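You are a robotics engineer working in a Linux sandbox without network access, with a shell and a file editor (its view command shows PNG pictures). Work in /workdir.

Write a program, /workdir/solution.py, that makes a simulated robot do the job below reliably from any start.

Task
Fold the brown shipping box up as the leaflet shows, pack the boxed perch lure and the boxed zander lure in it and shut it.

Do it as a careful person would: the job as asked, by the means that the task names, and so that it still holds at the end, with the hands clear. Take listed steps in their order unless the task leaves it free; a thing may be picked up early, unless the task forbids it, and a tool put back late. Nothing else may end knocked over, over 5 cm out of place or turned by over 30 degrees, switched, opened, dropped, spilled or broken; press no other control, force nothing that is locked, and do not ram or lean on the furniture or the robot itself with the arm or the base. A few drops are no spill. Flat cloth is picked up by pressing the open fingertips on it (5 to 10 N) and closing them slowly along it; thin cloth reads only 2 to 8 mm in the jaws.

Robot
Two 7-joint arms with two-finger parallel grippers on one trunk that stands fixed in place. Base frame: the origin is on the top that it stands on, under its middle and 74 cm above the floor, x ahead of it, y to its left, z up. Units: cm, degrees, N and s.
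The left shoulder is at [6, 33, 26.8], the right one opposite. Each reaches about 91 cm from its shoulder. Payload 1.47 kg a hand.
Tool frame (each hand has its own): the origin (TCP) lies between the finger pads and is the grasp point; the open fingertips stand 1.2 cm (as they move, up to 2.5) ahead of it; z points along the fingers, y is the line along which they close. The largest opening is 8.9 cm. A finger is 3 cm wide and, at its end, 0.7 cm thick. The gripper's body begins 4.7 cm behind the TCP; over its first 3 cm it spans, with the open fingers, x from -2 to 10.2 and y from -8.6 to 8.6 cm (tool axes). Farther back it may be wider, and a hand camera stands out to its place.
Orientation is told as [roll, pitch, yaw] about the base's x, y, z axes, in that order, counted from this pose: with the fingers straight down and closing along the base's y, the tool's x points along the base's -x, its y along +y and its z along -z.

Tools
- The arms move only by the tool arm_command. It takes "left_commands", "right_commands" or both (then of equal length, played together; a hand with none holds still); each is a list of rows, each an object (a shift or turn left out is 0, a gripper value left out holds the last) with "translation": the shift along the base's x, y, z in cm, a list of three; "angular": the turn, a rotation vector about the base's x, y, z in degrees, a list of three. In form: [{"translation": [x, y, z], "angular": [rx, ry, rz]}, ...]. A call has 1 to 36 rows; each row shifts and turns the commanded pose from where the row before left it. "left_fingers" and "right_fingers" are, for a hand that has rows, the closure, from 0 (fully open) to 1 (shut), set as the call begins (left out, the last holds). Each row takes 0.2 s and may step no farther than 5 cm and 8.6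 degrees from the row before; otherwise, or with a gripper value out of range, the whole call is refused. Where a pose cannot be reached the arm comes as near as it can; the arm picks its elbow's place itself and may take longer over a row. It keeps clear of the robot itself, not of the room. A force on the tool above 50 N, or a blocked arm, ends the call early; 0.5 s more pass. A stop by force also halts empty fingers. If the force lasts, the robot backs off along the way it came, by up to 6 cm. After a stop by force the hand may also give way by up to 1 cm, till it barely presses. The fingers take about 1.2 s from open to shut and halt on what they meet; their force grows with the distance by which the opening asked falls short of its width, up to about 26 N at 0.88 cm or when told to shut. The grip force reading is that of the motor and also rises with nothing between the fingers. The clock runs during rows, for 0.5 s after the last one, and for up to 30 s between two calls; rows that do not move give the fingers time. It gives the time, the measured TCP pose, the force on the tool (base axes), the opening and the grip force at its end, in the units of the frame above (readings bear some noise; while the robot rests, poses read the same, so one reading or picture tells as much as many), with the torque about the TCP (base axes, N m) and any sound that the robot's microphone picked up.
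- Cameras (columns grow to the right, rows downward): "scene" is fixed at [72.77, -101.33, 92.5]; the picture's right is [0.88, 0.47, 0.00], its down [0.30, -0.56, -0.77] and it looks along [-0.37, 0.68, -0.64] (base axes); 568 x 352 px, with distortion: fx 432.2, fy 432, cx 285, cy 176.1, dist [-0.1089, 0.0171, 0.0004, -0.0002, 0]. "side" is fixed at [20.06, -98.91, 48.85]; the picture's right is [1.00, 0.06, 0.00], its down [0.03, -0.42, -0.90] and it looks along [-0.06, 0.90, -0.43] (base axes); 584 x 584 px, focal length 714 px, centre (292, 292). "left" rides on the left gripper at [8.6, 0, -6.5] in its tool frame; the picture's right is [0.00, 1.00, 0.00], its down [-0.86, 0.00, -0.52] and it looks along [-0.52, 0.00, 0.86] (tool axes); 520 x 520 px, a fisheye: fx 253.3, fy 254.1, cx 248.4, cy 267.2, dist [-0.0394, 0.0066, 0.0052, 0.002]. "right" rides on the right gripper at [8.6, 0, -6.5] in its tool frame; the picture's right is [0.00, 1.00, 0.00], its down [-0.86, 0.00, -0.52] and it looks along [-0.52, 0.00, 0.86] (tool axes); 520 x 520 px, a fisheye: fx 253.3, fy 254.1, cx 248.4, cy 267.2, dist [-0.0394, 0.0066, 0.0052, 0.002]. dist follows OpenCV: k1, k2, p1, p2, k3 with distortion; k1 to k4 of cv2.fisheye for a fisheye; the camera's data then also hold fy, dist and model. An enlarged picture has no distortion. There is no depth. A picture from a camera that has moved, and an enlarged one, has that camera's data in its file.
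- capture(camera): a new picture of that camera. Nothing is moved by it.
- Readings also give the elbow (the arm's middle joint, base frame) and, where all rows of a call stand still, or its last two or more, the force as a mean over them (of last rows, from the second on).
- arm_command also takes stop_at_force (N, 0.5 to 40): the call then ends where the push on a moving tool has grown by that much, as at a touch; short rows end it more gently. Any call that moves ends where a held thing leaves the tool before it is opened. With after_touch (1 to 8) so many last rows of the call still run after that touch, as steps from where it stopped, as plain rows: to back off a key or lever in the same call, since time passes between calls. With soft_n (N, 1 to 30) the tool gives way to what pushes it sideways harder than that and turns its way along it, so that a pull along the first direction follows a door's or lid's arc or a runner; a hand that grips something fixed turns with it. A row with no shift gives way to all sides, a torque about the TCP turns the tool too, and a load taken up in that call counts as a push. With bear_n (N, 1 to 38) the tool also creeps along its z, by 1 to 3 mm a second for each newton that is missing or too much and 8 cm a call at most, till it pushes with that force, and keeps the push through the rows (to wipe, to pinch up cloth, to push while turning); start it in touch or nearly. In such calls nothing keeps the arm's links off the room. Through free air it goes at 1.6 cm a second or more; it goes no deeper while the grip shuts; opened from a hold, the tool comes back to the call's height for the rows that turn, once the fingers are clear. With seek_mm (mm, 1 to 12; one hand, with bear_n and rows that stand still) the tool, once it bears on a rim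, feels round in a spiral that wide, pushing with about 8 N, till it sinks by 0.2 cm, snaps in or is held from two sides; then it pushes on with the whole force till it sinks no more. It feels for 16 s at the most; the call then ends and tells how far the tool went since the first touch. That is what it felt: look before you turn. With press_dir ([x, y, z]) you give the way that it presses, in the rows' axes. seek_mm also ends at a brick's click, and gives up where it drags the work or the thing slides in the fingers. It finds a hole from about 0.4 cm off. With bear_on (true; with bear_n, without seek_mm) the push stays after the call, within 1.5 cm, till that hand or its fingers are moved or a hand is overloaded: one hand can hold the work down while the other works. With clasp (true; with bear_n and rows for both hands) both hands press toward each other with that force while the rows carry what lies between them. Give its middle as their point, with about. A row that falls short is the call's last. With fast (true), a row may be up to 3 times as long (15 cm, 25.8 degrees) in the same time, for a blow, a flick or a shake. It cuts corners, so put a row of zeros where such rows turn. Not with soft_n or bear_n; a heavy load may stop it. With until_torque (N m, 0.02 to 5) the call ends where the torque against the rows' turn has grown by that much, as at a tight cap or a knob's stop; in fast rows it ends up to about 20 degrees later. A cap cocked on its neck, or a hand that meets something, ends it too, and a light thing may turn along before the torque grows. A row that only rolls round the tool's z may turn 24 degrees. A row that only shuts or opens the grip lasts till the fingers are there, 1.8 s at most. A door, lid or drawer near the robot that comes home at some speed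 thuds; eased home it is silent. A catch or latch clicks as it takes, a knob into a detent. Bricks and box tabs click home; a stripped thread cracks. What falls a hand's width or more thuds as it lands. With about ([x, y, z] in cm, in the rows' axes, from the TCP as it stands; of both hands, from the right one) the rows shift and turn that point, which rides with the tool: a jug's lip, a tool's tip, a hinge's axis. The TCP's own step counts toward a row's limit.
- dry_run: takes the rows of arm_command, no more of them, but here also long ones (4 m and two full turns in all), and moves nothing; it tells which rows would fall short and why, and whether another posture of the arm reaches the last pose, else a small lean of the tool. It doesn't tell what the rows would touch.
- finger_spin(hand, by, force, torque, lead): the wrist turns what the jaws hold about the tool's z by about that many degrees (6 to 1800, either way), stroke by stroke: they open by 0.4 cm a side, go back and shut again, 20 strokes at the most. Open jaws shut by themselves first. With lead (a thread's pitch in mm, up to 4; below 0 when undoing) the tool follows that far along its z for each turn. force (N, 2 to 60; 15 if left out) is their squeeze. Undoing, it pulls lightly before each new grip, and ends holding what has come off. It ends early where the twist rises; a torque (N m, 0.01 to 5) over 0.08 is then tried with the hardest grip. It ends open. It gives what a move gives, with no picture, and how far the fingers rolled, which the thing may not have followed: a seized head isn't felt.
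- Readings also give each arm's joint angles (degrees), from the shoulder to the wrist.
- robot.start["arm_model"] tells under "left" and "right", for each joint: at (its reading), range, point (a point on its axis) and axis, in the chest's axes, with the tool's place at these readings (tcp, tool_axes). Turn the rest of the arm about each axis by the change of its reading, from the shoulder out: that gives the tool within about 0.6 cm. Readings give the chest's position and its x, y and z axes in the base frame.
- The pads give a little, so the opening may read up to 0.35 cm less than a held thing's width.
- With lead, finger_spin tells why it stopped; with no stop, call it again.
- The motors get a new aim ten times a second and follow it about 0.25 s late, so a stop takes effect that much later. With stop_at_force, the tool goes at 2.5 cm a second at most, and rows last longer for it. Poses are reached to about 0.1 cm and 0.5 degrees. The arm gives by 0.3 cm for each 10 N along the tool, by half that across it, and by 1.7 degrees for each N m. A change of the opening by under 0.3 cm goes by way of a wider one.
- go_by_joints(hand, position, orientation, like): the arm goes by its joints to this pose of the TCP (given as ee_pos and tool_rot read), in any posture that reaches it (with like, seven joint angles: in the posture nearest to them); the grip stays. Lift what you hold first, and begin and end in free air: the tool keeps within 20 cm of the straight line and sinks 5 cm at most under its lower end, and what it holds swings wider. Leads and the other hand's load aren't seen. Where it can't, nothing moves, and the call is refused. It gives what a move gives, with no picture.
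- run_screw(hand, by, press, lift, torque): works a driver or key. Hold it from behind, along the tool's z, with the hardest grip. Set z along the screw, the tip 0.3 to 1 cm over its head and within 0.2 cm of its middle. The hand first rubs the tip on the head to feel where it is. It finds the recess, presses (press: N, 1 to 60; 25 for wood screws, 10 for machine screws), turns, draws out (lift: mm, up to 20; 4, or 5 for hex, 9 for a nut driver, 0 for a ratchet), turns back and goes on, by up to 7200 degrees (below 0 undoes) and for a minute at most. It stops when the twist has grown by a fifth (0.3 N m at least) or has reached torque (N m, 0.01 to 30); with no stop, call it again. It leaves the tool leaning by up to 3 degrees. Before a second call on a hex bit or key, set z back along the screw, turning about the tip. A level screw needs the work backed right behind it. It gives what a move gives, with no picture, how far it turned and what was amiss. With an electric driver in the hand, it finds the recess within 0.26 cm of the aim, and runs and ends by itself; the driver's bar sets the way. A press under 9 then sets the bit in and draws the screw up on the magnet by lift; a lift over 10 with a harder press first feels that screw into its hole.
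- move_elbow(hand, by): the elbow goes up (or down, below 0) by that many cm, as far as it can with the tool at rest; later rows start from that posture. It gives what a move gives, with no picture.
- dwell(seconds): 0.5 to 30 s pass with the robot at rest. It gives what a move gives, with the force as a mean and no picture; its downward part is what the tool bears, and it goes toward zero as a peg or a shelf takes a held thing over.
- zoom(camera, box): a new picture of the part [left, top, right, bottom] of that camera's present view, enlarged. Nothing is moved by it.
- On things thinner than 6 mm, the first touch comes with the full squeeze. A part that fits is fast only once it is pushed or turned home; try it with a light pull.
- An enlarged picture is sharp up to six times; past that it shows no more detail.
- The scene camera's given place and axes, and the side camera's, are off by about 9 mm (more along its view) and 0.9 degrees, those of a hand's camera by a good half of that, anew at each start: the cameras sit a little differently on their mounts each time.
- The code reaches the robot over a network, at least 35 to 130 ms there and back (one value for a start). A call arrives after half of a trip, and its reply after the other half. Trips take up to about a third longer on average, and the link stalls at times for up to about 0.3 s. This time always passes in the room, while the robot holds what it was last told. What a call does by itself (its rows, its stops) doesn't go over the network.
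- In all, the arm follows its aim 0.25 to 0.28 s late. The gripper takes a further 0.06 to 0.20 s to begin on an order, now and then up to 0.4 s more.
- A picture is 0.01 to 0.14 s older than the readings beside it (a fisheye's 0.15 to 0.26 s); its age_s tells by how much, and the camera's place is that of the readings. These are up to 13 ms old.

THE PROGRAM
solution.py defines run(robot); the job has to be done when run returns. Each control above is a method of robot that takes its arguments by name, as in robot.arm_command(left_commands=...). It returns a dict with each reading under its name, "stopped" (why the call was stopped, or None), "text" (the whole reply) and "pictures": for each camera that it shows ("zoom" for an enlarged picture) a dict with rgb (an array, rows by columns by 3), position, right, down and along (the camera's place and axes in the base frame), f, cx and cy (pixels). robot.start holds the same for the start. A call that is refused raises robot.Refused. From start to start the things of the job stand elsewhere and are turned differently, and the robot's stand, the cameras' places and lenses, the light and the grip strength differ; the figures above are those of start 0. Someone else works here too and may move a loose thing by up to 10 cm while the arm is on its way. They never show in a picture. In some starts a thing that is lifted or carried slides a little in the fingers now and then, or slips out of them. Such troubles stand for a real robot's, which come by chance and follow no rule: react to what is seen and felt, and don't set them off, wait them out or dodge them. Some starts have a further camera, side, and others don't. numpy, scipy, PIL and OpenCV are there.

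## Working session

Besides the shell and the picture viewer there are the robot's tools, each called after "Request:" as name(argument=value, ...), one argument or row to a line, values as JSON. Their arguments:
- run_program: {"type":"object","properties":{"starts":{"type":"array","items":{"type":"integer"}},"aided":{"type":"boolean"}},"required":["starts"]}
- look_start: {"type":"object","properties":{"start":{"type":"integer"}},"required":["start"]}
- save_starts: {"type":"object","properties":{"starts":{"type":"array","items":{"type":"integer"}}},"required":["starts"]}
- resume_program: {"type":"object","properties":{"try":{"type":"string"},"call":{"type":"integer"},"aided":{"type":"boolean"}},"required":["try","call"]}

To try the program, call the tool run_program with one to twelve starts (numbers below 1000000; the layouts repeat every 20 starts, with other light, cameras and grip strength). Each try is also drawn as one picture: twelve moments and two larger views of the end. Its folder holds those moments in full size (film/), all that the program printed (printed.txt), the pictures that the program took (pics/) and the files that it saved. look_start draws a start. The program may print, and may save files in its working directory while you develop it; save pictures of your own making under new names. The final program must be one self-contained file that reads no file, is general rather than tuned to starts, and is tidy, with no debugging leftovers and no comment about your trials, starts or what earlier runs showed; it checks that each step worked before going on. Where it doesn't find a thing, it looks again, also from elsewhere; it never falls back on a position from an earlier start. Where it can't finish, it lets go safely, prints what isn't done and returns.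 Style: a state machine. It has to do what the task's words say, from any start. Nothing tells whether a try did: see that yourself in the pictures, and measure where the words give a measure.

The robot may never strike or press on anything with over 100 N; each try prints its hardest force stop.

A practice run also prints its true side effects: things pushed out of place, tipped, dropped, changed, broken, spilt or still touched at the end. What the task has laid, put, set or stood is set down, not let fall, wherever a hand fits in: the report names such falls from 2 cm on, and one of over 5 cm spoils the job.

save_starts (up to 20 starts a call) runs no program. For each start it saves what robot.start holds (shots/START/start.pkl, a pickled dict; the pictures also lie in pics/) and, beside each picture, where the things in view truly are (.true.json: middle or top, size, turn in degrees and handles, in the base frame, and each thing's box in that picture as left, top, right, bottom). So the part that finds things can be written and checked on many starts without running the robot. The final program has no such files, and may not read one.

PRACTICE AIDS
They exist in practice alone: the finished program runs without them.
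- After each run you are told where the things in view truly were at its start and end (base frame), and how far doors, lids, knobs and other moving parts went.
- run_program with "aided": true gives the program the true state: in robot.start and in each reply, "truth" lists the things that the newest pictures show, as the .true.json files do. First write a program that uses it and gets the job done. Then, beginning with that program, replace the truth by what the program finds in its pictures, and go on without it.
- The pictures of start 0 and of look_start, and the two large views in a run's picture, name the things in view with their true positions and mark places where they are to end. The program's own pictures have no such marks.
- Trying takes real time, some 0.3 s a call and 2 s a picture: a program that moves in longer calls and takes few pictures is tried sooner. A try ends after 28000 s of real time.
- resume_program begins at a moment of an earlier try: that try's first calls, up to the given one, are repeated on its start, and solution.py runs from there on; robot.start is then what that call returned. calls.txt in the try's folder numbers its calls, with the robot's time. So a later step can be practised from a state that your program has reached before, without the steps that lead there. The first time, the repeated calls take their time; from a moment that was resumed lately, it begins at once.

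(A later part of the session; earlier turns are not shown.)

```bash
cd /workdir; wc -l dev/src/*.py; cat dev/build.sh; cat dev/src/a_geometry.py dev/src/b_arm.py
```

```text
  130 dev/src/a_geometry.py
  222 dev/src/b_arm.py
   83 dev/src/c_room.py
  115 dev/src/d_things.py
  249 dev/src/e_sight.py
   42 dev/src/f_survey.py
  273 dev/src/g_recipes.py
  229 dev/src/h_planner.py
  272 dev/src/i_job.py
 1615 total
#!/bin/bash
cd /workdir; python3 - "$@" <<'P'
import sys,glob
open('solution.py','w').write('\n\n'.join(open(f).read().strip('\n')+'\n' for f in sorted(glob.glob('dev/src/*.py'))+sys.argv[1:]))
P
python3 -m py_compile solution.py && wc -l solution.py
"""Folds the brown shipping box, packs the perch and the zander lure and shuts the lid.

Lengths are in cm, angles in degrees, forces in N; a pose is a 4 x 4 matrix.
The box's own axes: x to its right side, y to its back wall, z up, from the middle of its floor.
"""
import itertools
import math
from collections import Counter
from dataclasses import dataclass, field, replace
from functools import partial

import cv2
import numpy as np
from scipy import ndimage, sparse
from scipy.sparse.csgraph import dijkstra
from scipy.spatial import cKDTree
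from scipy.spatial.transform import Rotation

X, Y, Z = np.eye(3)


class Setback(Exception):
    """A step did not go as planned; the job looks again and carries on from what it sees."""


class Stuck(Exception):
    """The job cannot be finished."""


# ---------------------------------------------------------------- geometry

def vec(*values):
    return np.array(values, float)


def dot(a, b):
    return np.einsum('...i,...i', a, b)


def length(a):
    return np.sqrt(dot(a, a))


def unit(a):
    return a / (length(a)[..., None] + 1e-12)


def cos_sin(angle):
    return np.cos(np.radians(angle)), np.sin(np.radians(angle))


def wrap(angle):
    return (angle + 180) % 360 - 180


def shift(offset):
    pose = np.tile(np.eye(4), np.shape(offset)[:-1] + (1, 1))
    pose[..., :3, 3] = offset
    return pose


def turn(axis, angle, about=None):
    """The turn(s) by `angle` round a unit axis through `about`."""
    c, s = (np.asarray(v)[..., None, None] for v in cos_sin(angle))
    k = np.zeros((4, 4))
    k[:3, :3] = np.cross(np.eye(3), axis)
    pose = np.eye(4) + s * k + (1 - c) * (k @ k)
    return pose if about is None else shift(about) @ pose @ shift(-about)


def placed(place):
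    """The pose(s) of something that lies on the table at (x, y, yaw)."""
    place = np.asarray(place, float)
    return shift(place * (1, 1, 0)) @ turn(Z, place[..., 2])


def apply(pose, points):
    return points @ np.swapaxes(pose[..., :3, :3], -1, -2) + pose[..., None, :3, 3]


def position(pose):
    return pose[..., :3, 3]


def motion(start, end):
    """The shift and the rotation vector that lead from one pose to another."""
    spin = Rotation.from_matrix(end[..., :3, :3] @ np.swapaxes(start[..., :3, :3], -1, -2))
    return position(end) - position(start), spin.as_rotvec(degrees=True)


def moved(pose, offset, spin):
    result = shift(position(pose) + offset)
    result[..., :3, :3] = Rotation.from_rotvec(spin, degrees=True).as_matrix() @ pose[..., :3, :3]
    return result


def strides(start, end, step, angle):
    """How many moves of at most `step` and `angle` it takes from some poses to others."""
    offset, spin = motion(start, end)
    return max(1, math.ceil(max(length(offset).max() / step, length(spin).max() / angle) - 1e-6))


def filled_in(way, step, angle):
    result = [way[0]]
    for start, end in zip(way, way[1:]):
        (offset, spin), n = motion(start, end), strides(start, end, step, angle)
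        result += [moved(start, offset * i / n, spin * i / n) for i in range(1, n + 1)]
    return np.array(result)


def thinned(way, step, angle):
    result = [way[0]]
    for poses in way[1:-1]:
        if strides(result[-1], poses, step, angle) > 1:
            result.append(poses)
    return np.array(result + [way[-1]])


def side_by_side(ways):
    """Several ways as one list of moments; a way that is shorter stays at its end."""
    return [np.array([way[min(i, len(way) - 1)] for way in ways]) for i in range(max(map(len, ways)))]


def block(xs, ys, zs):
    return vec(*itertools.product(xs, ys, zs))


def segment_distance(points, start, end):
    along = np.clip(dot(points - start, end - start) / dot(end - start, end - start), 0, 1)
    return length(points - start - along[..., None] * (end - start))
# ---------------------------------------------------------------- the robot's shape and reach

SIDE = {'left': 1, 'right': -1}
OTHER = {'left': 'right', 'right': 'left'}
SHOULDER = {hand: vec(6, 33 * side, 26.8) for hand, side in SIDE.items()}
LINKS = vec((0, 0, 0), (0, 0, 29.3), (5.25, 0, 0), (-7.75, 0, 34.25), (0, 0, 0), (-7.6, 0, 9.7), (0, 0, 15))
LOWEST_JOINTS = vec(-170, -110, -170, 35, -170, -90, -170)
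HIGHEST_JOINTS = vec(170, 110, 170, 166, 170, 150, 170)
FINGERS_DOWN = np.diag([-1., 1, -1, 1])
WIDEST = 8.9
PAD = 1.55

# Balls that cover an arm: (frame, x, y, z, radius); frames 0 to 6 ride on the joints, 7 is the tool.
BALLS = vec((1, 0, 0, 0, 8), (1, 0, 0, 14, 6), (1, 0, 0, 26, 6),
            (3, 0, 6, 0, 5.2), (3, 0, -6, 0, 5.2), (3, -5, 0, 8, 6), (3, -7.7, 0, 17, 5.5),
            (4, 0, 0, -9, 6), (4, 0, 3, 0, 4.5), (4, 0, -3, 0, 4.5), (5, -7.6, 0, 0, 4.5), (5, -7.6, 0, 6, 4.2),
            (7, 0, 0, -15, 4), (7, 0, 2, -11, 3.4), (7, 0, -2, -11, 3.4), (7, 0, 3, -6, 2.8), (7, 0, -3, -6, 2.8),
            (7, -4.4, 0, -10.1, 2.2), (7, 9.2, 0, -8.3, 2.4), (7, 0, 0, -2.5, 2.2), (7, 0, 0, 0.8, 1.7))
BALL_FRAME, RADIUS = BALLS[:, 0].astype(int), BALLS[:, 4]
UPPER_ARM, WRIST_AND_HAND, HAND = slice(0, 3), slice(8, None), slice(12, None)

# The parts of the robot that never move: (one end, other end, radius).
STAND = [(vec(0, 0, -5), vec(0, 0, 4), 5), (vec(-10, 0, 10), vec(5, 0, 10), 3.2), (vec(0, 0, 10), vec(0, 0, 120), 2),
         (vec(6, 33, -5), vec(6, 33, 18), 6), (vec(6, -33, -5), vec(6, -33, 18), 6)]


def tip_ahead(opening):
    """How far the fingertips stand ahead of the TCP, from the fingers' linkage."""
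    angle = math.acos((opening / 2 - 0.9) / 5.5) - math.atan2(4.204, 3.547)
    return 3.547 * math.sin(angle) + 4.204 * math.cos(angle) - 2.99


def finger(point, out, lean=0, corner=0, tilt=0, opening=0):
    """The tool pose with the fingertips at `point` and the camera toward `out`.

    The hand leans toward `out` by `lean` and is tilted round `out` by `tilt`;
    `corner` picks the pad's edge that is at the point: -1 away from the camera, 1 toward it.
    """
    pose = np.eye(4)
    pose[:3, :3] = np.column_stack([out, np.cross(-Z, out), -Z])
    tip = vec(corner * PAD, 0, tip_ahead(opening))
    return shift(point) @ turn(out, tilt) @ turn(np.cross(Z, out), lean) @ pose @ shift(-tip)


def arm_frames(hand, joints):
    pose, frames = shift(SHOULDER[hand]), []
    for j, link in enumerate(LINKS):
        pose = pose @ turn(Y if j % 2 else -SIDE[hand] * Z, joints[..., j])
        frames.append(pose)
        pose = pose @ shift(link)
    return np.stack(frames + [pose @ turn(Z, 180)], -3)


def tool_pose(hand, joints):
    return arm_frames(hand, joints)[..., 7, :, :]


def arm_balls(hand, joints):
    frames = arm_frames(hand, joints)[..., BALL_FRAME, :3, :]
    return dot(frames[..., :3], BALLS[:, None, 1:4]) + frames[..., 3]


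def joints_for(hand, pose, swivel, wrist, shoulder=-1):
    """The joints for a tool pose, with the elbow swung inboard by `swivel`.

    `wrist` and `shoulder` (1 or -1) pick among the ways to bend these joints; wrist -1 reaches nearer.
    """
    tool_x, tool_z = pose[..., :3, 0], pose[..., :3, 2]
    flange = position(pose) - 24.7 * tool_z - SHOULDER[hand]
    centre = flange - wrist * 7.6 * unit(flange * (1, 1, 0))
    upper, fore = 29.77, 35.12
    c, s = cos_sin(swivel * SIDE[hand])
    for _ in range(7):
        bend = np.arccos(np.clip((dot(centre, centre) - upper ** 2 - fore ** 2) / (2 * upper * fore), -1, 1))
        elbow = bend + math.radians(22.91)
        rise = (math.radians(10.16) + np.arctan2(fore * np.sin(bend), upper + fore * np.cos(bend)))[..., None]
        line = unit(centre)
        level = unit(np.cross(Z, line))
        y4 = c * level + s * np.cross(line, level)
        up = np.cross(line, y4)
        z5 = line * np.cos(rise - elbow[..., None]) + up * np.sin(rise - elbow[..., None])
        y6 = wrist * unit(np.cross(z5, tool_z))
        x6 = np.cross(y6, tool_z)
        before, centre = centre, flange + 7.6 * x6
    z3 = line * np.cos(rise) + up * np.sin(rise)
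    y2 = shoulder * unit(np.cross(Z, z3))
    sign = -SIDE[hand]
    joints = np.degrees(np.stack([
        sign * np.arctan2(-y2[..., 0], y2[..., 1]), shoulder * np.arccos(np.clip(z3[..., 2], -1, 1)),
        sign * np.arctan2(-dot(y4, np.cross(y2, z3)), dot(y4, y2)), elbow,
        sign * np.arctan2(-dot(y6, np.cross(y4, z5)), dot(y6, y4)), wrist * np.arccos(np.clip(dot(z5, tool_z), -1, 1)),
        sign * np.arctan2(-dot(tool_x, y6), -dot(tool_x, x6))], -1))
    return np.where(length(centre - before)[..., None] < 0.5, joints, 180.)


def postures(hand, pose):
    ways = itertools.product((20, 35, 50, 65), (1, -1), (1, -1))
    joints = np.array([joints_for(hand, pose, *way) for way in ways])
    return joints[joint_room(joints) > 0]


def follow(hand, joints, poses):
    """The joints along the tool's way when the arm turns them as little as it can, for several first postures."""
    way = []
    for pose in poses:
        for _ in range(3):
            frames = arm_frames(hand, joints)
            offset, spin = motion(frames[:, 7], pose)
            axes = np.stack([frames[:, j, :3, 1] if j % 2 else -SIDE[hand] * frames[:, j, :3, 2] for j in range(7)], 1)
            effect = np.concatenate([np.cross(axes, position(frames[:, 7:]) - position(frames[:, :7])), 20 * axes], 2)
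            error = np.concatenate([offset, 20 * np.radians(spin)], 1)[..., None]
            change = effect @ np.linalg.solve(effect.transpose(0, 2, 1) @ effect + 0.5 * np.eye(6), error)
            joints = joints + np.degrees(change[..., 0])
        way.append(np.where(length(error[..., 0])[:, None] < 0.6, joints, 180.))
    return np.stack(way, 1)


def joint_room(joints):
    """The room to the nearest joint limit; 3 degrees count as much as 1 cm."""
    return np.minimum(joints - LOWEST_JOINTS, HIGHEST_JOINTS - joints).min(-1) / 3


def wrist_room(joints):
    """The room to a stretched wrist, where the arm follows a way badly."""
    return (np.abs(joints[..., 5]) - 10) / 3


def ball_gaps(balls, others, mine=slice(None), theirs=slice(None)):
    apart = length(balls[..., mine, None, :] - others[..., None, theirs, :])
    return apart - RADIUS[mine, None] - RADIUS[theirs]


def stand_distance(points):
    return np.min([segment_distance(points, start, end) - radius for start, end, radius in STAND], 0)


def own_room(balls):
    """How clear an arm is of the robot's stand and of itself."""
    stand = (stand_distance(balls[..., 3:, :]) - RADIUS[3:]).min(-1)
    return np.minimum(stand, ball_gaps(balls, balls, WRIST_AND_HAND, UPPER_ARM).min((-1, -2))) - 1


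def mutual_room(balls, others, together):
    """How clear the arms are of each other. Hands that work `together` have ways laid out to miss each other."""
    gaps = ball_gaps(balls, others) - 1.5
    if together:
        gaps[..., HAND.start - 2:, HAND.start - 2:] = np.inf
    return gaps.min((-1, -2))


# ---------------------------------------------------------------- driving the robot

class Hands:
    """Sends moves as poses and keeps the latest readings."""

    def __init__(self, robot):
        self.robot = robot
        self.reading = robot.start
        self.heard = ''
        self.aim = {hand: self.pose(hand) for hand in SIDE}

    def pose(self, hand):
        pose = shift(vec(*self.reading[hand + '_ee_pos']))
        pose[:3, :3] = Rotation.from_euler('xyz', self.reading[hand + '_tool_rot'], degrees=True).as_matrix()
        return pose @ FINGERS_DOWN

    def joints(self, hand):
        return vec(*self.reading[hand + '_joint angles'])

    def force(self, hand):
        return vec(*self.reading[hand + '_force'])

    def opening(self, hand):
        return float(np.clip(self.reading[hand + '_opening'], 0, WIDEST))

    def call(self, tool, **arguments):
        try:
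            reply = getattr(self.robot, tool)(**arguments)
        except self.robot.Refused as refusal:
            raise Setback(f'{tool} was refused: {refusal}') from None
        if 'left_ee_pos' in reply:
            self.reading = reply
        self.heard += str(reply.get('heard') or '')
        return reply

    def move(self, ways, step=3., angle=8., opening=None, rest=0, **options):
        """Plays the hands' lists of poses together. Returns whether a touch that was asked for ended it."""
        moments = filled_in(side_by_side([[self.aim[hand], *way] for hand, way in ways.items()]), step, angle)
        rows = {hand: [{'translation': offset.tolist(), 'angular': spin.tolist()} for offset, spin in zip(*motion(way[:-1], way[1:]))]
                + [{'translation': [0, 0, 0]}] * rest for hand, way in zip(ways, moments.swapaxes(0, 1))}
        fingers = {hand + '_fingers': 1 - width / WIDEST for hand, width in (opening or {}).items()}
        for first in range(0, max(map(len, rows.values())), 36):
            commands = {hand + '_commands': listed[first:first + 36] for hand, listed in rows.items()}
            reply = self.call('arm_command', **commands, **(fingers if first == 0 else {}), **options)
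            short = 'out of reach' in reply['text']
            if short or reply['stopped']:
                self.aim.update({hand: self.pose(hand) for hand in ways})
                if short or 'stop_at_force' not in options or 'blocked' in str(reply['stopped']):
                    raise Setback(reply['stopped'] or 'a pose was out of reach')
                return True
        self.aim.update({hand: self.pose(hand) if 'bear_n' in options else way[-1] for hand, way in ways.items()})
        return False

    def open(self, widths):
        """Sets the fingers of the hands that are not that wide open already."""
        widths = {hand: width for hand, width in widths.items() if abs(width - self.opening(hand)) > 0.3}
        if widths:
            self.move({hand: [self.aim[hand]] for hand in widths}, opening=widths, rest=4)

    def jump(self, hand, joints, pose=None):
        """Goes straight by the joints."""
        pose = tool_pose(hand, joints) if pose is None else pose
        angles = Rotation.from_matrix((pose @ FINGERS_DOWN)[:3, :3]).as_euler('xyz', degrees=True)
        reply = self.call('go_by_joints', hand=hand, position=position(pose).tolist(),
                          orientation=angles.tolist(), like=joints.tolist())
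        self.aim[hand] = self.pose(hand) if reply['stopped'] else pose
        if reply['stopped']:
            raise Setback(reply['stopped'])

    def wait(self, seconds):
        self.call('dwell', seconds=seconds)
        self.aim.update({hand: self.pose(hand) for hand in SIDE if length(self.force(hand)) < 2.5})
```

```bash
cd /workdir; cat dev/src/c_room.py dev/src/d_things.py dev/src/e_sight.py
```

```text
# ---------------------------------------------------------------- the room and ways through it

MAP_CORNER, MAP_SHAPE = vec(-45, -90), (125, 181)
MAP = np.stack([*np.indices(MAP_SHAPE) + MAP_CORNER[:, None, None], np.zeros(MAP_SHAPE)], -1)
TALL, LOW = 28, 3


def signed_distance(inside):
    """For each map cell, how far it lies outside the marked cells."""
    if not inside.any():
        return np.full(MAP_SHAPE, 100.)
    return np.where(inside, 0.5 - ndimage.distance_transform_edt(inside), ndimage.distance_transform_edt(~inside) - 0.5)


def cells_at(points):
    cells = np.zeros(MAP_SHAPE, bool)
    cells[tuple(np.clip(np.round(points[:, :2] - MAP_CORNER), 0, np.subtract(MAP_SHAPE, 1)).astype(int).T)] = True
    return cells


def on_map(values, points):
    cells = np.moveaxis(points[..., :2] - MAP_CORNER, -1, 0)
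    return ndimage.map_coordinates(values, cells.reshape(2, -1), order=1, mode='nearest').reshape(cells.shape[1:])


class Room:
    """Distances to the table's edge, to tall things (the leaflet) and to low ones (the board with the lures).

    Walls and shelves may stand close by, so the arms keep within the span that is known to be free.
    """

    def __init__(self, hands):
        self.off_table = np.full(MAP_SHAPE, -100.)
        self.tall, self.low = signed_distance(MAP[..., 0] > 49), np.full(MAP_SHAPE, 100.)
        self.span = vec(-45, 45)
        for hand in SIDE:
            self.widen(arm_balls(hand, hands.joints(hand))[1:, 1], RADIUS[1:] - 1)

    def widen(self, ys, margin):
        self.span = vec(min(self.span[0], np.min(ys - margin)), max(self.span[1], np.max(ys + margin)))

    def clearance(self, balls, picking=False):
        balls, radius = balls[..., 1:, :], RADIUS[1:]
        x, y, z = np.moveaxis(balls, -1, 0)
        room = np.minimum(np.minimum(y - self.span[0], self.span[1] - y), x + 23)
        room = np.minimum(room, np.maximum(on_map(self.tall, balls), z - TALL) - 1.5)
        low = np.maximum(on_map(self.low, balls), z - LOW) - 0.7
        if picking:
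            low[..., -2:] = np.inf
        return (np.minimum(room, low) - radius).min(-1)


def straight_enough(hand, start, end):
    """Whether the robot takes this move by the joints as it is, without a way round of its own."""
    way = position(tool_pose(hand, np.linspace(start, end, 12)))
    return segment_distance(way, way[0], way[-1] + 1e-3).max() < 15 and way[:, 2].min() > min(way[[0, -1], 2]) - 3.5


def route(hand, start, goal, clearance):
    """Joint waypoints from start to goal that keep clear, straight or by one point on the way; None if there are none."""
    needed = min(0, clearance(np.array([start, goal])).min()) - 0.3
    if clearance(np.linspace(start, goal, 30)).min() > needed:
        return [goal]
    random = np.random.default_rng(0)
    for spread in (8, 16, 30, 50):
        vias = start + random.uniform(0.1, 0.9, (150, 1)) * (goal - start) + random.normal(0, spread, (150, 7))
        for steps in (1, 5, 24):
            shares = np.linspace(1, 0, steps, endpoint=False)[:, None, None]
            for end in (start, goal):
                vias = vias[clearance(end + shares * (vias - end)).min(0) > needed]
        if len(vias):
            return [vias[np.argmin(length(vias - start) + length(vias - goal))], goal]
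    return None


def travel(hands, hand, waypoints, pose):
    legs = [hands.joints(hand), *waypoints]
    while len(legs) > 1:
        if straight_enough(hand, legs[0], legs[1]):
            legs.pop(0)
            hands.jump(hand, legs[0], pose if len(legs) == 1 else None)
        else:
            legs.insert(1, (legs[0] + legs[1]) / 2)
# ---------------------------------------------------------------- the box and the lures

class Shape:
    """Flat convex panels, each given as (parent, outline) and hinged on its outline's first edge."""

    def __init__(self, panels, height, thickness):
        self.names = list(panels)
        self.parents = [self.names.index(parent or name) for name, (parent, _) in panels.items()]
        self.outlines = [vec(*[(x, y, height) for x, y in outline]) for _, outline in panels.values()]
        self.height, self.thickness = height, thickness
        self.inward = [self.inward_normals(outline) for outline in self.outlines]
        self.rims = [self.spaced(outline, 1.5)[0] for outline in self.outlines]
        marks = [self.edge_marks(i) for i in range(len(panels))]
        self.marks, self.tangents, self.hinged = (np.concatenate(part) for part in zip(*marks))
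        self.owner = np.repeat(np.arange(len(panels)), [len(part[0]) for part in marks])

    @staticmethod
    def inward_normals(outline):
        normals = unit(np.cross(Z, np.roll(outline, -1, 0) - outline))
        return normals * np.sign(dot(normals, outline.mean(0) - outline))[:, None]

    @staticmethod
    def spaced(outline, gap, phase=0.):
        """Points along an outline, with the direction and the number of their edge."""
        edges = np.roll(outline, -1, 0) - outline
        counts = np.maximum(np.round(length(edges) / gap), 1).astype(int)
        edge = np.repeat(np.arange(len(outline)), counts)
        shares = np.concatenate([(np.arange(n) + phase) / n for n in counts])
        return outline[edge] + shares[:, None] * edges[edge], unit(edges)[edge], edge

    def edge_marks(self, i):
        points, tangents, edge = self.spaced(self.outlines[i], 0.8, 0.5)
        keep = np.ones(len(points), bool)
        for child, parent in enumerate(self.parents):
            if parent == i != child:
                keep &= segment_distance(points, *self.outlines[child][:2]) > 0.2
        return points[keep], tangents[keep], (edge[keep] == 0) & (i > 0)

    def frames(self, angles):
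        """Each panel's pose, for points given as on the flat blank."""
        frames = [np.eye(4)]
        for i, name in enumerate(self.names[1:], 1):
            fold = turn(np.cross(self.inward[i][0], Z), angles[name], self.outlines[i][0]) if angles.get(name) else np.eye(4)
            frames.append(frames[self.parents[i]] @ fold)
        return np.array(frames)

    def covers(self, i, points, margin=0.):
        return (dot(points[..., None, :] - self.outlines[i], self.inward[i]) > -margin).all(-1)

    def surface(self, angles, gap=2.5):
        """Points spread over all panels, and the panel of each."""
        points, owners = [], []
        for i, frame in enumerate(self.frames(angles)):
            low, high = self.outlines[i].min(0), self.outlines[i].max(0)
            grid = block(*[np.linspace(low[k] + 0.3, high[k] - 0.3, round((high - low)[k] / gap) + 1) for k in (0, 1)], low[2:])
            points.append(apply(frame, grid[self.covers(i, grid)]))
            owners += [i] * len(points[-1])
        return np.concatenate(points), np.array(owners)


def band(half_width, near, far):
    return [(-half_width, near), (half_width, near), (half_width, far), (-half_width, far)]


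def mirrored(outline, across, along=1):
    return [(x * across, y * along) for x, y in outline]


ACROSS = {'right': 1, 'left': -1}
ALONG = {'front': -1, 'back': 1}
BLANK = Shape({
    'floor': (None, band(9.4, -6.65, 6.65)),
    **{f'{side} side': ('floor', mirrored([(9.4, -6.3), (9.4, 6.3), (15.5, 6.3), (15.5, -6.3)], u))
       for side, u in ACROSS.items()},
    **{f'{side} {end} ear': (f'{side} side', mirrored([(9.7, 6.3), (15.4, 6.3), (15.4, 10.8), (14.55, 12.25), (9.7, 12.25)], u, v))
       for side, u in ACROSS.items() for end, v in ALONG.items()},
    'front wall': ('floor', band(9.5, -6.65, -12.75)),
    'wall top': ('front wall', band(9.1, -12.75, -13.45)),
    'inner wall': ('wall top', [(-9.1, -13.45), (9.1, -13.45), (8.85, -19.45), (-8.85, -19.45)]),
    'back wall': ('floor', band(9.5, 6.65, 12.75)),
    'lid': ('back wall', band(8.97, 12.75, 25.05)),
    'flap': ('lid', [(-8.3, 25.05), (8.3, 25.05), (7.3, 30.3), (-7.3, 30.3)]),
    **{f'{side} wing': ('lid', mirrored([(8.97, 24.3), (8.97, 13.35), (10.2, 13.6), (11.5, 14.6), (12.8, 16.2), (13.7, 17.8),
                                         (14.25, 19.5), (14.25, 22.2)], u)) for side, u in ACROSS.items()},
}, height=0.15, thickness=0.3)

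# A lure lies in a clear case on a coloured card; the card is what the cameras see.
CASE = vec(14.5, 4.8, 2)
CARD = Shape({'card': (None, band(7.1, -2.25, 2.25))}, height=0.2, thickness=0)
BOARD = Shape({'board': (None, band(9.5, -13.5, 13.5))}, height=0.5, thickness=1)
BOARD_TOP = 0.9


@dataclass
class Thing:
    """Where a thing lies (x, y, yaw), on what height, and how far its panels are folded."""
    name: str
    shape: Shape
    place: np.ndarray = None
    level: float = 0.
    angles: dict = field(default_factory=dict)

    @property
    def pose(self):
        return shift(self.level * Z) @ placed(self.place)

    def frames(self):
        return self.pose @ self.shape.frames(self.angles)

    def footprint(self, margin=0.):
        """The map cells under the thing."""
        return ndimage.distance_transform_edt(~cells_at(apply(self.pose, self.shape.surface(self.angles, 0.6)[0]))) <= margin

    def changed(self, place=None, **angles):
        return replace(self, place=self.place if place is None else place, angles={**self.angles, **angles})
# ---------------------------------------------------------------- seeing

# A thing's colour next to the table's, as tests that must all hold: weights of log red, green and blue, and a least sum.
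# The box is brown, the perch lure's card green and the zander lure's yellow.
TINTS = {'table': vec((-1, 0, 1, -0.16)), 'box': vec((1, 0, -1, 0.22)),
         'perch': vec((-1, 1.6, -0.6, 0.14), (-3, 3, 0, -0.15)),
         'zander': vec((-0.9, 1.9, -1, 0.19), (4, -4, 0, 0.16))}


def robot_blobs(hands, viewer):
    """Balls (centre, radius) that cover what the robot may hide from a hand's camera."""
    links = [(start, end, radius + 0.8) for start, end, radius in STAND]
    for hand in SIDE:
        joints = position(arm_frames(hand, hands.joints(hand)))
        links += [(joints[a], joints[b], radius) for a, b, radius in ((0, 2, 8), (2, 4, 8.5), (4, 6, 6))
                  if hand != viewer or a == 0]
        half, tip = hands.opening(hand) / 2, tip_ahead(hands.opening(hand))
        parts = [((0, 0, -15), (0, 0, -7), 5.5), ((-4, 0, -10), (9, 0, -8.5), 3)] if hand != viewer else []
        for side in (1, -1):
            parts += [((x, side * (half + 0.5), tip - 0.6), (x, side * (half + 0.8), tip - 4), 1.15) for x in (-1, 0, 1)]
            parts += [((0, side * (half + 1), tip - 4.6), (0, side * (half + 3.8), tip - 6.4), 2),
                      ((0, side * (half + 3.8), tip - 6.4), (0, 0, -5), 2)]
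        links += [(*apply(hands.pose(hand), vec(start, end)), radius) for start, end, radius in parts]
    return [(centre, radius) for start, end, radius in links
            for centre in np.linspace(np.maximum(start, (-99, -99, 0)), end, 2 + int(2 * length(end - start) / radius))]


class Picture:
    """A hand camera's picture in log colours, with a mask of what the robot does not hide."""

    def __init__(self, shot, hand, hands, eyes):
        self.shot, self.hand, self.eyes = shot, hand, eyes
        self.mount = shift(vec(*shot['position']))
        self.mount[:3, :3] = np.column_stack([shot['right'], shot['down'], shot['along']])
        self.logs = np.log(cv2.GaussianBlur(np.asarray(shot['rgb'], np.float32), (0, 0), 0.7) + 4)
        self.bright, self.tints = self.logs.mean(2), {}
        clear = (self.bright > math.log(13)).astype(np.uint8)
        clear[int(shot['cy'] + 0.6 * shot['f']):] = 0
        centres, radii = map(np.array, zip(*robot_blobs(hands, hand)))
        pixels, ahead = self.project(centres)
        distances = length(centres - position(self.mount))
        for pixel, distance, radius in zip(pixels[ahead], distances[ahead], radii[ahead]):
            size = shot['f'] * math.asin(min(radius / distance, 0.6))
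            cv2.circle(clear, np.round(pixel).astype(int).tolist(), round(size), 0, -1)
        self.clear = cv2.erode(clear, np.ones((7, 7)), borderValue=0)

    @property
    def pose(self):
        error = self.eyes.errors[self.hand]
        return self.mount @ moved(np.eye(4), error[:3], error[3:])

    def project(self, points, pose=None):
        pose = self.pose if pose is None else pose
        local = (points - position(pose)) @ pose[:3, :3]
        sideways = length(local[..., :2]) + 1e-9
        angle = np.arctan2(sideways, local[..., 2])
        spread = angle * np.polyval([*self.shot['dist'][::-1], 1], np.minimum(angle, 1.4) ** 2) / sideways
        scale, centre = vec(self.shot['f'], self.shot['fy']), vec(self.shot['cx'], self.shot['cy'])
        return centre + scale * local[..., :2] * spread[..., None], angle < 1.45

    @staticmethod
    def sample(image, pixels):
        rows_and_columns = [pixels[..., 1].ravel(), pixels[..., 0].ravel()]
        return ndimage.map_coordinates(image, rows_and_columns, np.float32, order=1).reshape(pixels.shape[:-1])

    def at(self, image, points):
        """The image's values where these points show, and whether they show."""
        pixels, ahead = self.project(points)
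        return self.sample(image, pixels), ahead & (self.sample(self.clear, pixels) > 0.5)

    def tint(self, name):
        """Above 0 where the colour is the thing's."""
        if name not in self.tints:
            colours = self.logs - self.eyes.table_colour[self.hand]
            self.tints[name] = np.min([colours @ test[:3] - test[3] for test in TINTS[name]], 0)
        return self.tints[name]

    def silhouette(self, thing):
        mask = np.zeros(self.clear.shape, np.uint8)
        for frame, rim in zip(thing.frames(), thing.shape.rims):
            pixels, ahead = self.project(apply(frame, rim))
            if ahead.sum() > 2:
                cv2.fillPoly(mask, [np.round(pixels[ahead] * 16).astype(np.int32)], 1, shift=4)
        return mask


def in_sight(thing, points, eye):
    """Whether none of the thing's panels lies between the eye and each point."""
    free = np.ones(len(points), bool)
    for i, frame in enumerate(np.linalg.inv(thing.frames())):
        start, rays = apply(frame, points), apply(frame, eye[None]) - apply(frame, points)
        share = (thing.shape.height - start[:, 2]) / (rays[:, 2] + 1e-9)
        between = (share * length(rays) > 0.4) & (share < 1)
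        free[between] &= ~thing.shape.covers(i, (start + share[:, None] * rays)[between], 0.1)
    return free


class Edges:
    """A thing's edges as one picture should show them, and how strongly it shows edges beside each."""
    OFFSETS = np.linspace(-1, 1, 41)

    def __init__(self, thing, picture, reach):
        shape, eye = thing.shape, position(picture.pose)
        frames = thing.frames()
        points = dot(frames[shape.owner, :3, :3], shape.marks[:, None]) + position(frames[shape.owner])
        tangents = dot(frames[shape.owner, :3, :3], shape.tangents[:, None])
        self.marks = np.flatnonzero(picture.at(picture.clear, points)[1] & in_sight(thing, points, eye))
        points, tangents, owner = points[self.marks], tangents[self.marks], shape.owner[self.marks]
        across = unit(np.cross(tangents, points - eye))
        self.pixels = picture.project(points)[0]
        along = picture.project(points + 0.25 * tangents)[0] - self.pixels
        self.normals = unit(along[:, ::-1] * (1, -1))
        self.scale = np.abs(dot(picture.project(points + 0.1 * across)[0] - self.pixels, self.normals)) * 10
        self.share = np.minimum(length(along) * 4 / self.scale, 1)

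        # Against the table an edge shows as a step in colour at the card's rim; against other card, as a change of brightness.
        covered = picture.silhouette(thing)
        probe = self.normals * (2 + 0.3 * self.scale[:, None])
        self.outward = np.round(picture.sample(covered, self.pixels - probe) - picture.sample(covered, self.pixels + probe))
        neighbour = np.where(shape.hinged[self.marks], np.array(shape.parents)[owner], owner)
        bulge = np.maximum(*[np.abs(dot(frames[i, :3, 2], across)) for i in (owner, neighbour)])
        self.rim = self.outward * bulge * shape.thickness / 2 * self.scale
        self.steps = self.OFFSETS * np.maximum(reach * self.scale, 2.5)[:, None]
        line = self.pixels[:, None] + (self.rim[:, None] + self.steps)[..., None] * self.normals[:, None]
        strip = line + np.multiply.outer([-1, 0, 1], along)[:, :, None]
        slope = lambda image, half: (picture.sample(image, strip - half * self.normals[:, None])
                                     - picture.sample(image, strip + half * self.normals[:, None])).mean(0)
        colour = self.outward[:, None] * slope(picture.tint(thing.name), 1.5) / 0.1
        shade = np.abs(slope(picture.bright, 1)) / 0.05
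        self.strength = np.where(self.outward[:, None] != 0, colour, shade) * picture.sample(picture.clear, line)

    def matches(self):
        """Each edge's distance in pixels from the best edge in the picture, and how far that is to be trusted."""
        best = np.argmax(np.sqrt(np.maximum(self.strength, 0)) * (1 - 0.4 * self.OFFSETS ** 2), 1)
        peak = self.strength[np.arange(len(best)), best]
        near = np.abs(self.steps - self.steps[np.arange(len(best)), best, None]) < 3
        weights = np.maximum(self.strength - 0.6 * peak[:, None], 0) * near + 1e-9
        trust = np.clip(peak - 0.7, 0, 1) * self.share * np.where(self.outward != 0, 1, 0.15)
        return (weights * self.steps).sum(1) / weights.sum(1), trust * (best > 0) * (best < len(self.OFFSETS) - 1)

    def agreement(self):
        """For each edge, from -1 if the picture shows none near to 1 if it shows a clear one."""
        return np.clip((self.strength * (1 - 0.5 * self.OFFSETS ** 2)).max(1) - 1, -1, 1) * self.share


class Eyes:
    """Takes pictures, fits the things to them and learns on the way how the cameras sit on their mounts."""

    def __init__(self, hands, room):
        self.hands, self.room = hands, room
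        self.errors = {hand: np.zeros(6) for hand in SIDE}
        self.certainty = np.diag(np.tile(1 / 0.4 ** 2, 12))
        self.table_colour = {}

    def look(self, *cameras):
        self.hands.wait(0.5)
        pictures = [Picture(self.hands.call('capture', camera=hand)['pictures'][hand], hand, self.hands, self)
                    for hand in cameras or SIDE]
        return pictures

    def learn_table_colour(self, pictures):
        """The table is the least red of what lies round the robot's feet."""
        for hand in SIDE:
            colours = []
            for picture in (picture for picture in pictures if picture.hand == hand):
                pixels, ahead = picture.project(block(range(-4, 27), range(-36, 37), [0]))
                pixels = pixels[ahead & (picture.sample(picture.clear, pixels) > 0.5)].astype(int)
                colours.append(picture.logs[pixels[:, 1], pixels[:, 0]])
            colours = np.concatenate(colours)
            warmth = colours[:, 0] - colours[:, 2]
            self.table_colour[hand] = np.median(colours[np.abs(warmth - np.percentile(warmth, 15)) < 0.05], 0)

    def evidence(self, name, pictures, height):
        """A map of how much the pictures show of a thing's colour at that height: from -1 (none) to 1, and 0 where hidden."""
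        seen = [picture.at(np.clip(picture.tint(name) * 15, -1, 1), MAP + height * Z) for picture in pictures]
        return sum(values * shown for values, shown in seen) / np.maximum(sum(shown * 1 for _, shown in seen), 1)

    def fit(self, thing, pictures, free=(), reaches=(1.2, 0.7, 0.4, 0.4), learn=False):
        """The thing, moved and with its `free` panels turned so that its edges lie on those in the pictures."""
        count = 3 + len(free)
        size = count + 12 + 6 * len(pictures)
        prior = np.diag(np.r_[[0.01] * 3, [0.01] * len(free), [0] * 12, np.tile([100] * 3 + [50] * 3, len(pictures))])
        prior[count:count + 12, count:count + 12] = self.certainty + (0 if learn else 1e6) * np.eye(12)
        total = np.zeros(size)

        def altered(change):
            return thing.changed(thing.place + change[:3], **{name: thing.angles.get(name, 0) + change[3 + k] for k, name in enumerate(free)})

        def marks(change):
            frames = altered(change).frames()[thing.shape.owner]
            return dot(frames[:, :3, :3], thing.shape.marks[:, None]) + position(frames)

        for reach in reaches:
            points = marks(np.zeros(count))
            nudged = [marks(0.05 * step) for step in np.eye(count)]
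            slopes, misses, trusts = [], [], []
            for n, picture in enumerate(pictures):
                edges = Edges(thing, picture, reach)
                seen = [picture.project(each[edges.marks])[0] for each in nudged]
                seen += [picture.project(points[edges.marks], picture.pose @ moved(np.eye(4), step[:3], step[3:]))[0] for step in 0.05 * np.eye(6)]
                effect = dot(np.array(seen) - edges.pixels, edges.normals).T / 0.05
                slope = np.zeros((len(effect), size))
                slope[:, :count] = effect[:, :count]
                for first in (count + 6 * list(SIDE).index(picture.hand), count + 12 + 6 * n):
                    slope[:, first:first + 6] = effect[:, count:]
                slopes.append(slope)
                miss, trust = edges.matches()
                misses.append(miss)
                trusts.append(trust)
            slope, miss, trust = map(np.concatenate, (slopes, misses, trusts))
            change = np.zeros(size)
            for tolerance in np.geomspace(6 * reach, 0.8, 6):
                weights = trust / (1 + ((miss - slope @ change) / tolerance) ** 2) ** 2
                normal = slope.T * weights @ slope + prior
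                change = np.linalg.solve(normal, slope.T * weights @ miss - prior @ total)
            thing = altered(change)
            total[:count + 12] += change[:count + 12]
            for k, hand in enumerate(SIDE):
                self.errors[hand] = self.errors[hand] + change[count + 6 * k:count + 6 * k + 6]
        if learn:
            self.certainty = np.linalg.inv(np.linalg.inv(normal)[count:count + 12, count:count + 12])
        return thing

    def quality(self, thing, pictures):
        """How well the thing's outline agrees with the pictures, from -1 to 1, and on how many points that rests."""
        edges = [Edges(thing, picture, 0.35) for picture in pictures]
        agreement = np.concatenate([each.agreement()[each.outward != 0] for each in edges])
        return agreement.sum() / (sum(each.share[each.outward != 0].sum() for each in edges) + 5), len(agreement)

    def search(self, thing, pictures, allowed=True):
        """The thing at the place where it best explains the pictures, anywhere on the `allowed` map cells."""
        width = np.ptp(np.concatenate(thing.shape.outlines)[:, 0 if thing.shape is not CARD else 1])
        points = thing.shape.surface(thing.angles, 3 if thing.shape is BLANK else 1.2)[0]
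        if thing.shape is BOARD:
            points = points[~BOARD.covers(0, points, -2)]
        points = points + thing.level * Z
        heights, levels = np.unique(np.round(points[:, 2] / 1.5) * 1.5, return_inverse=True)
        evidence = np.array([self.evidence(thing.name, pictures, height) for height in heights])
        evidence -= ndimage.grey_opening(evidence, (1, int(width) + 4, int(width) + 4))
        evidence = np.pad(evidence * allowed, ((0, 0), (40, 40), (40, 40)))
        yaws = np.arange(0, 360 if thing.shape is BLANK else 180, 6)
        scores = np.zeros((len(yaws), *MAP_SHAPE), np.float32)
        for score, yaw in zip(scores, yaws):
            for level, (i, j) in zip(levels, np.round(apply(turn(Z, yaw), points)[:, :2]).astype(int) + 40):
                score += evidence[level, i:i + MAP_SHAPE[0], j:j + MAP_SHAPE[1]]
        peaks = np.argwhere((scores == ndimage.maximum_filter(scores, 7, mode='wrap')) & (scores > max(0.5 * scores.max(), 0)))
        peaks = sorted(peaks, key=lambda peak: -scores[tuple(peak)])[:5]
        found = [self.fit(thing.changed(vec(*MAP[i, j, :2], yaws[k])), pictures, reaches=(2, 1.2, 0.7, 0.4)) for k, i, j in peaks]
        return max(found, key=lambda each: np.prod(self.quality(each, pictures)), default=None)
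```

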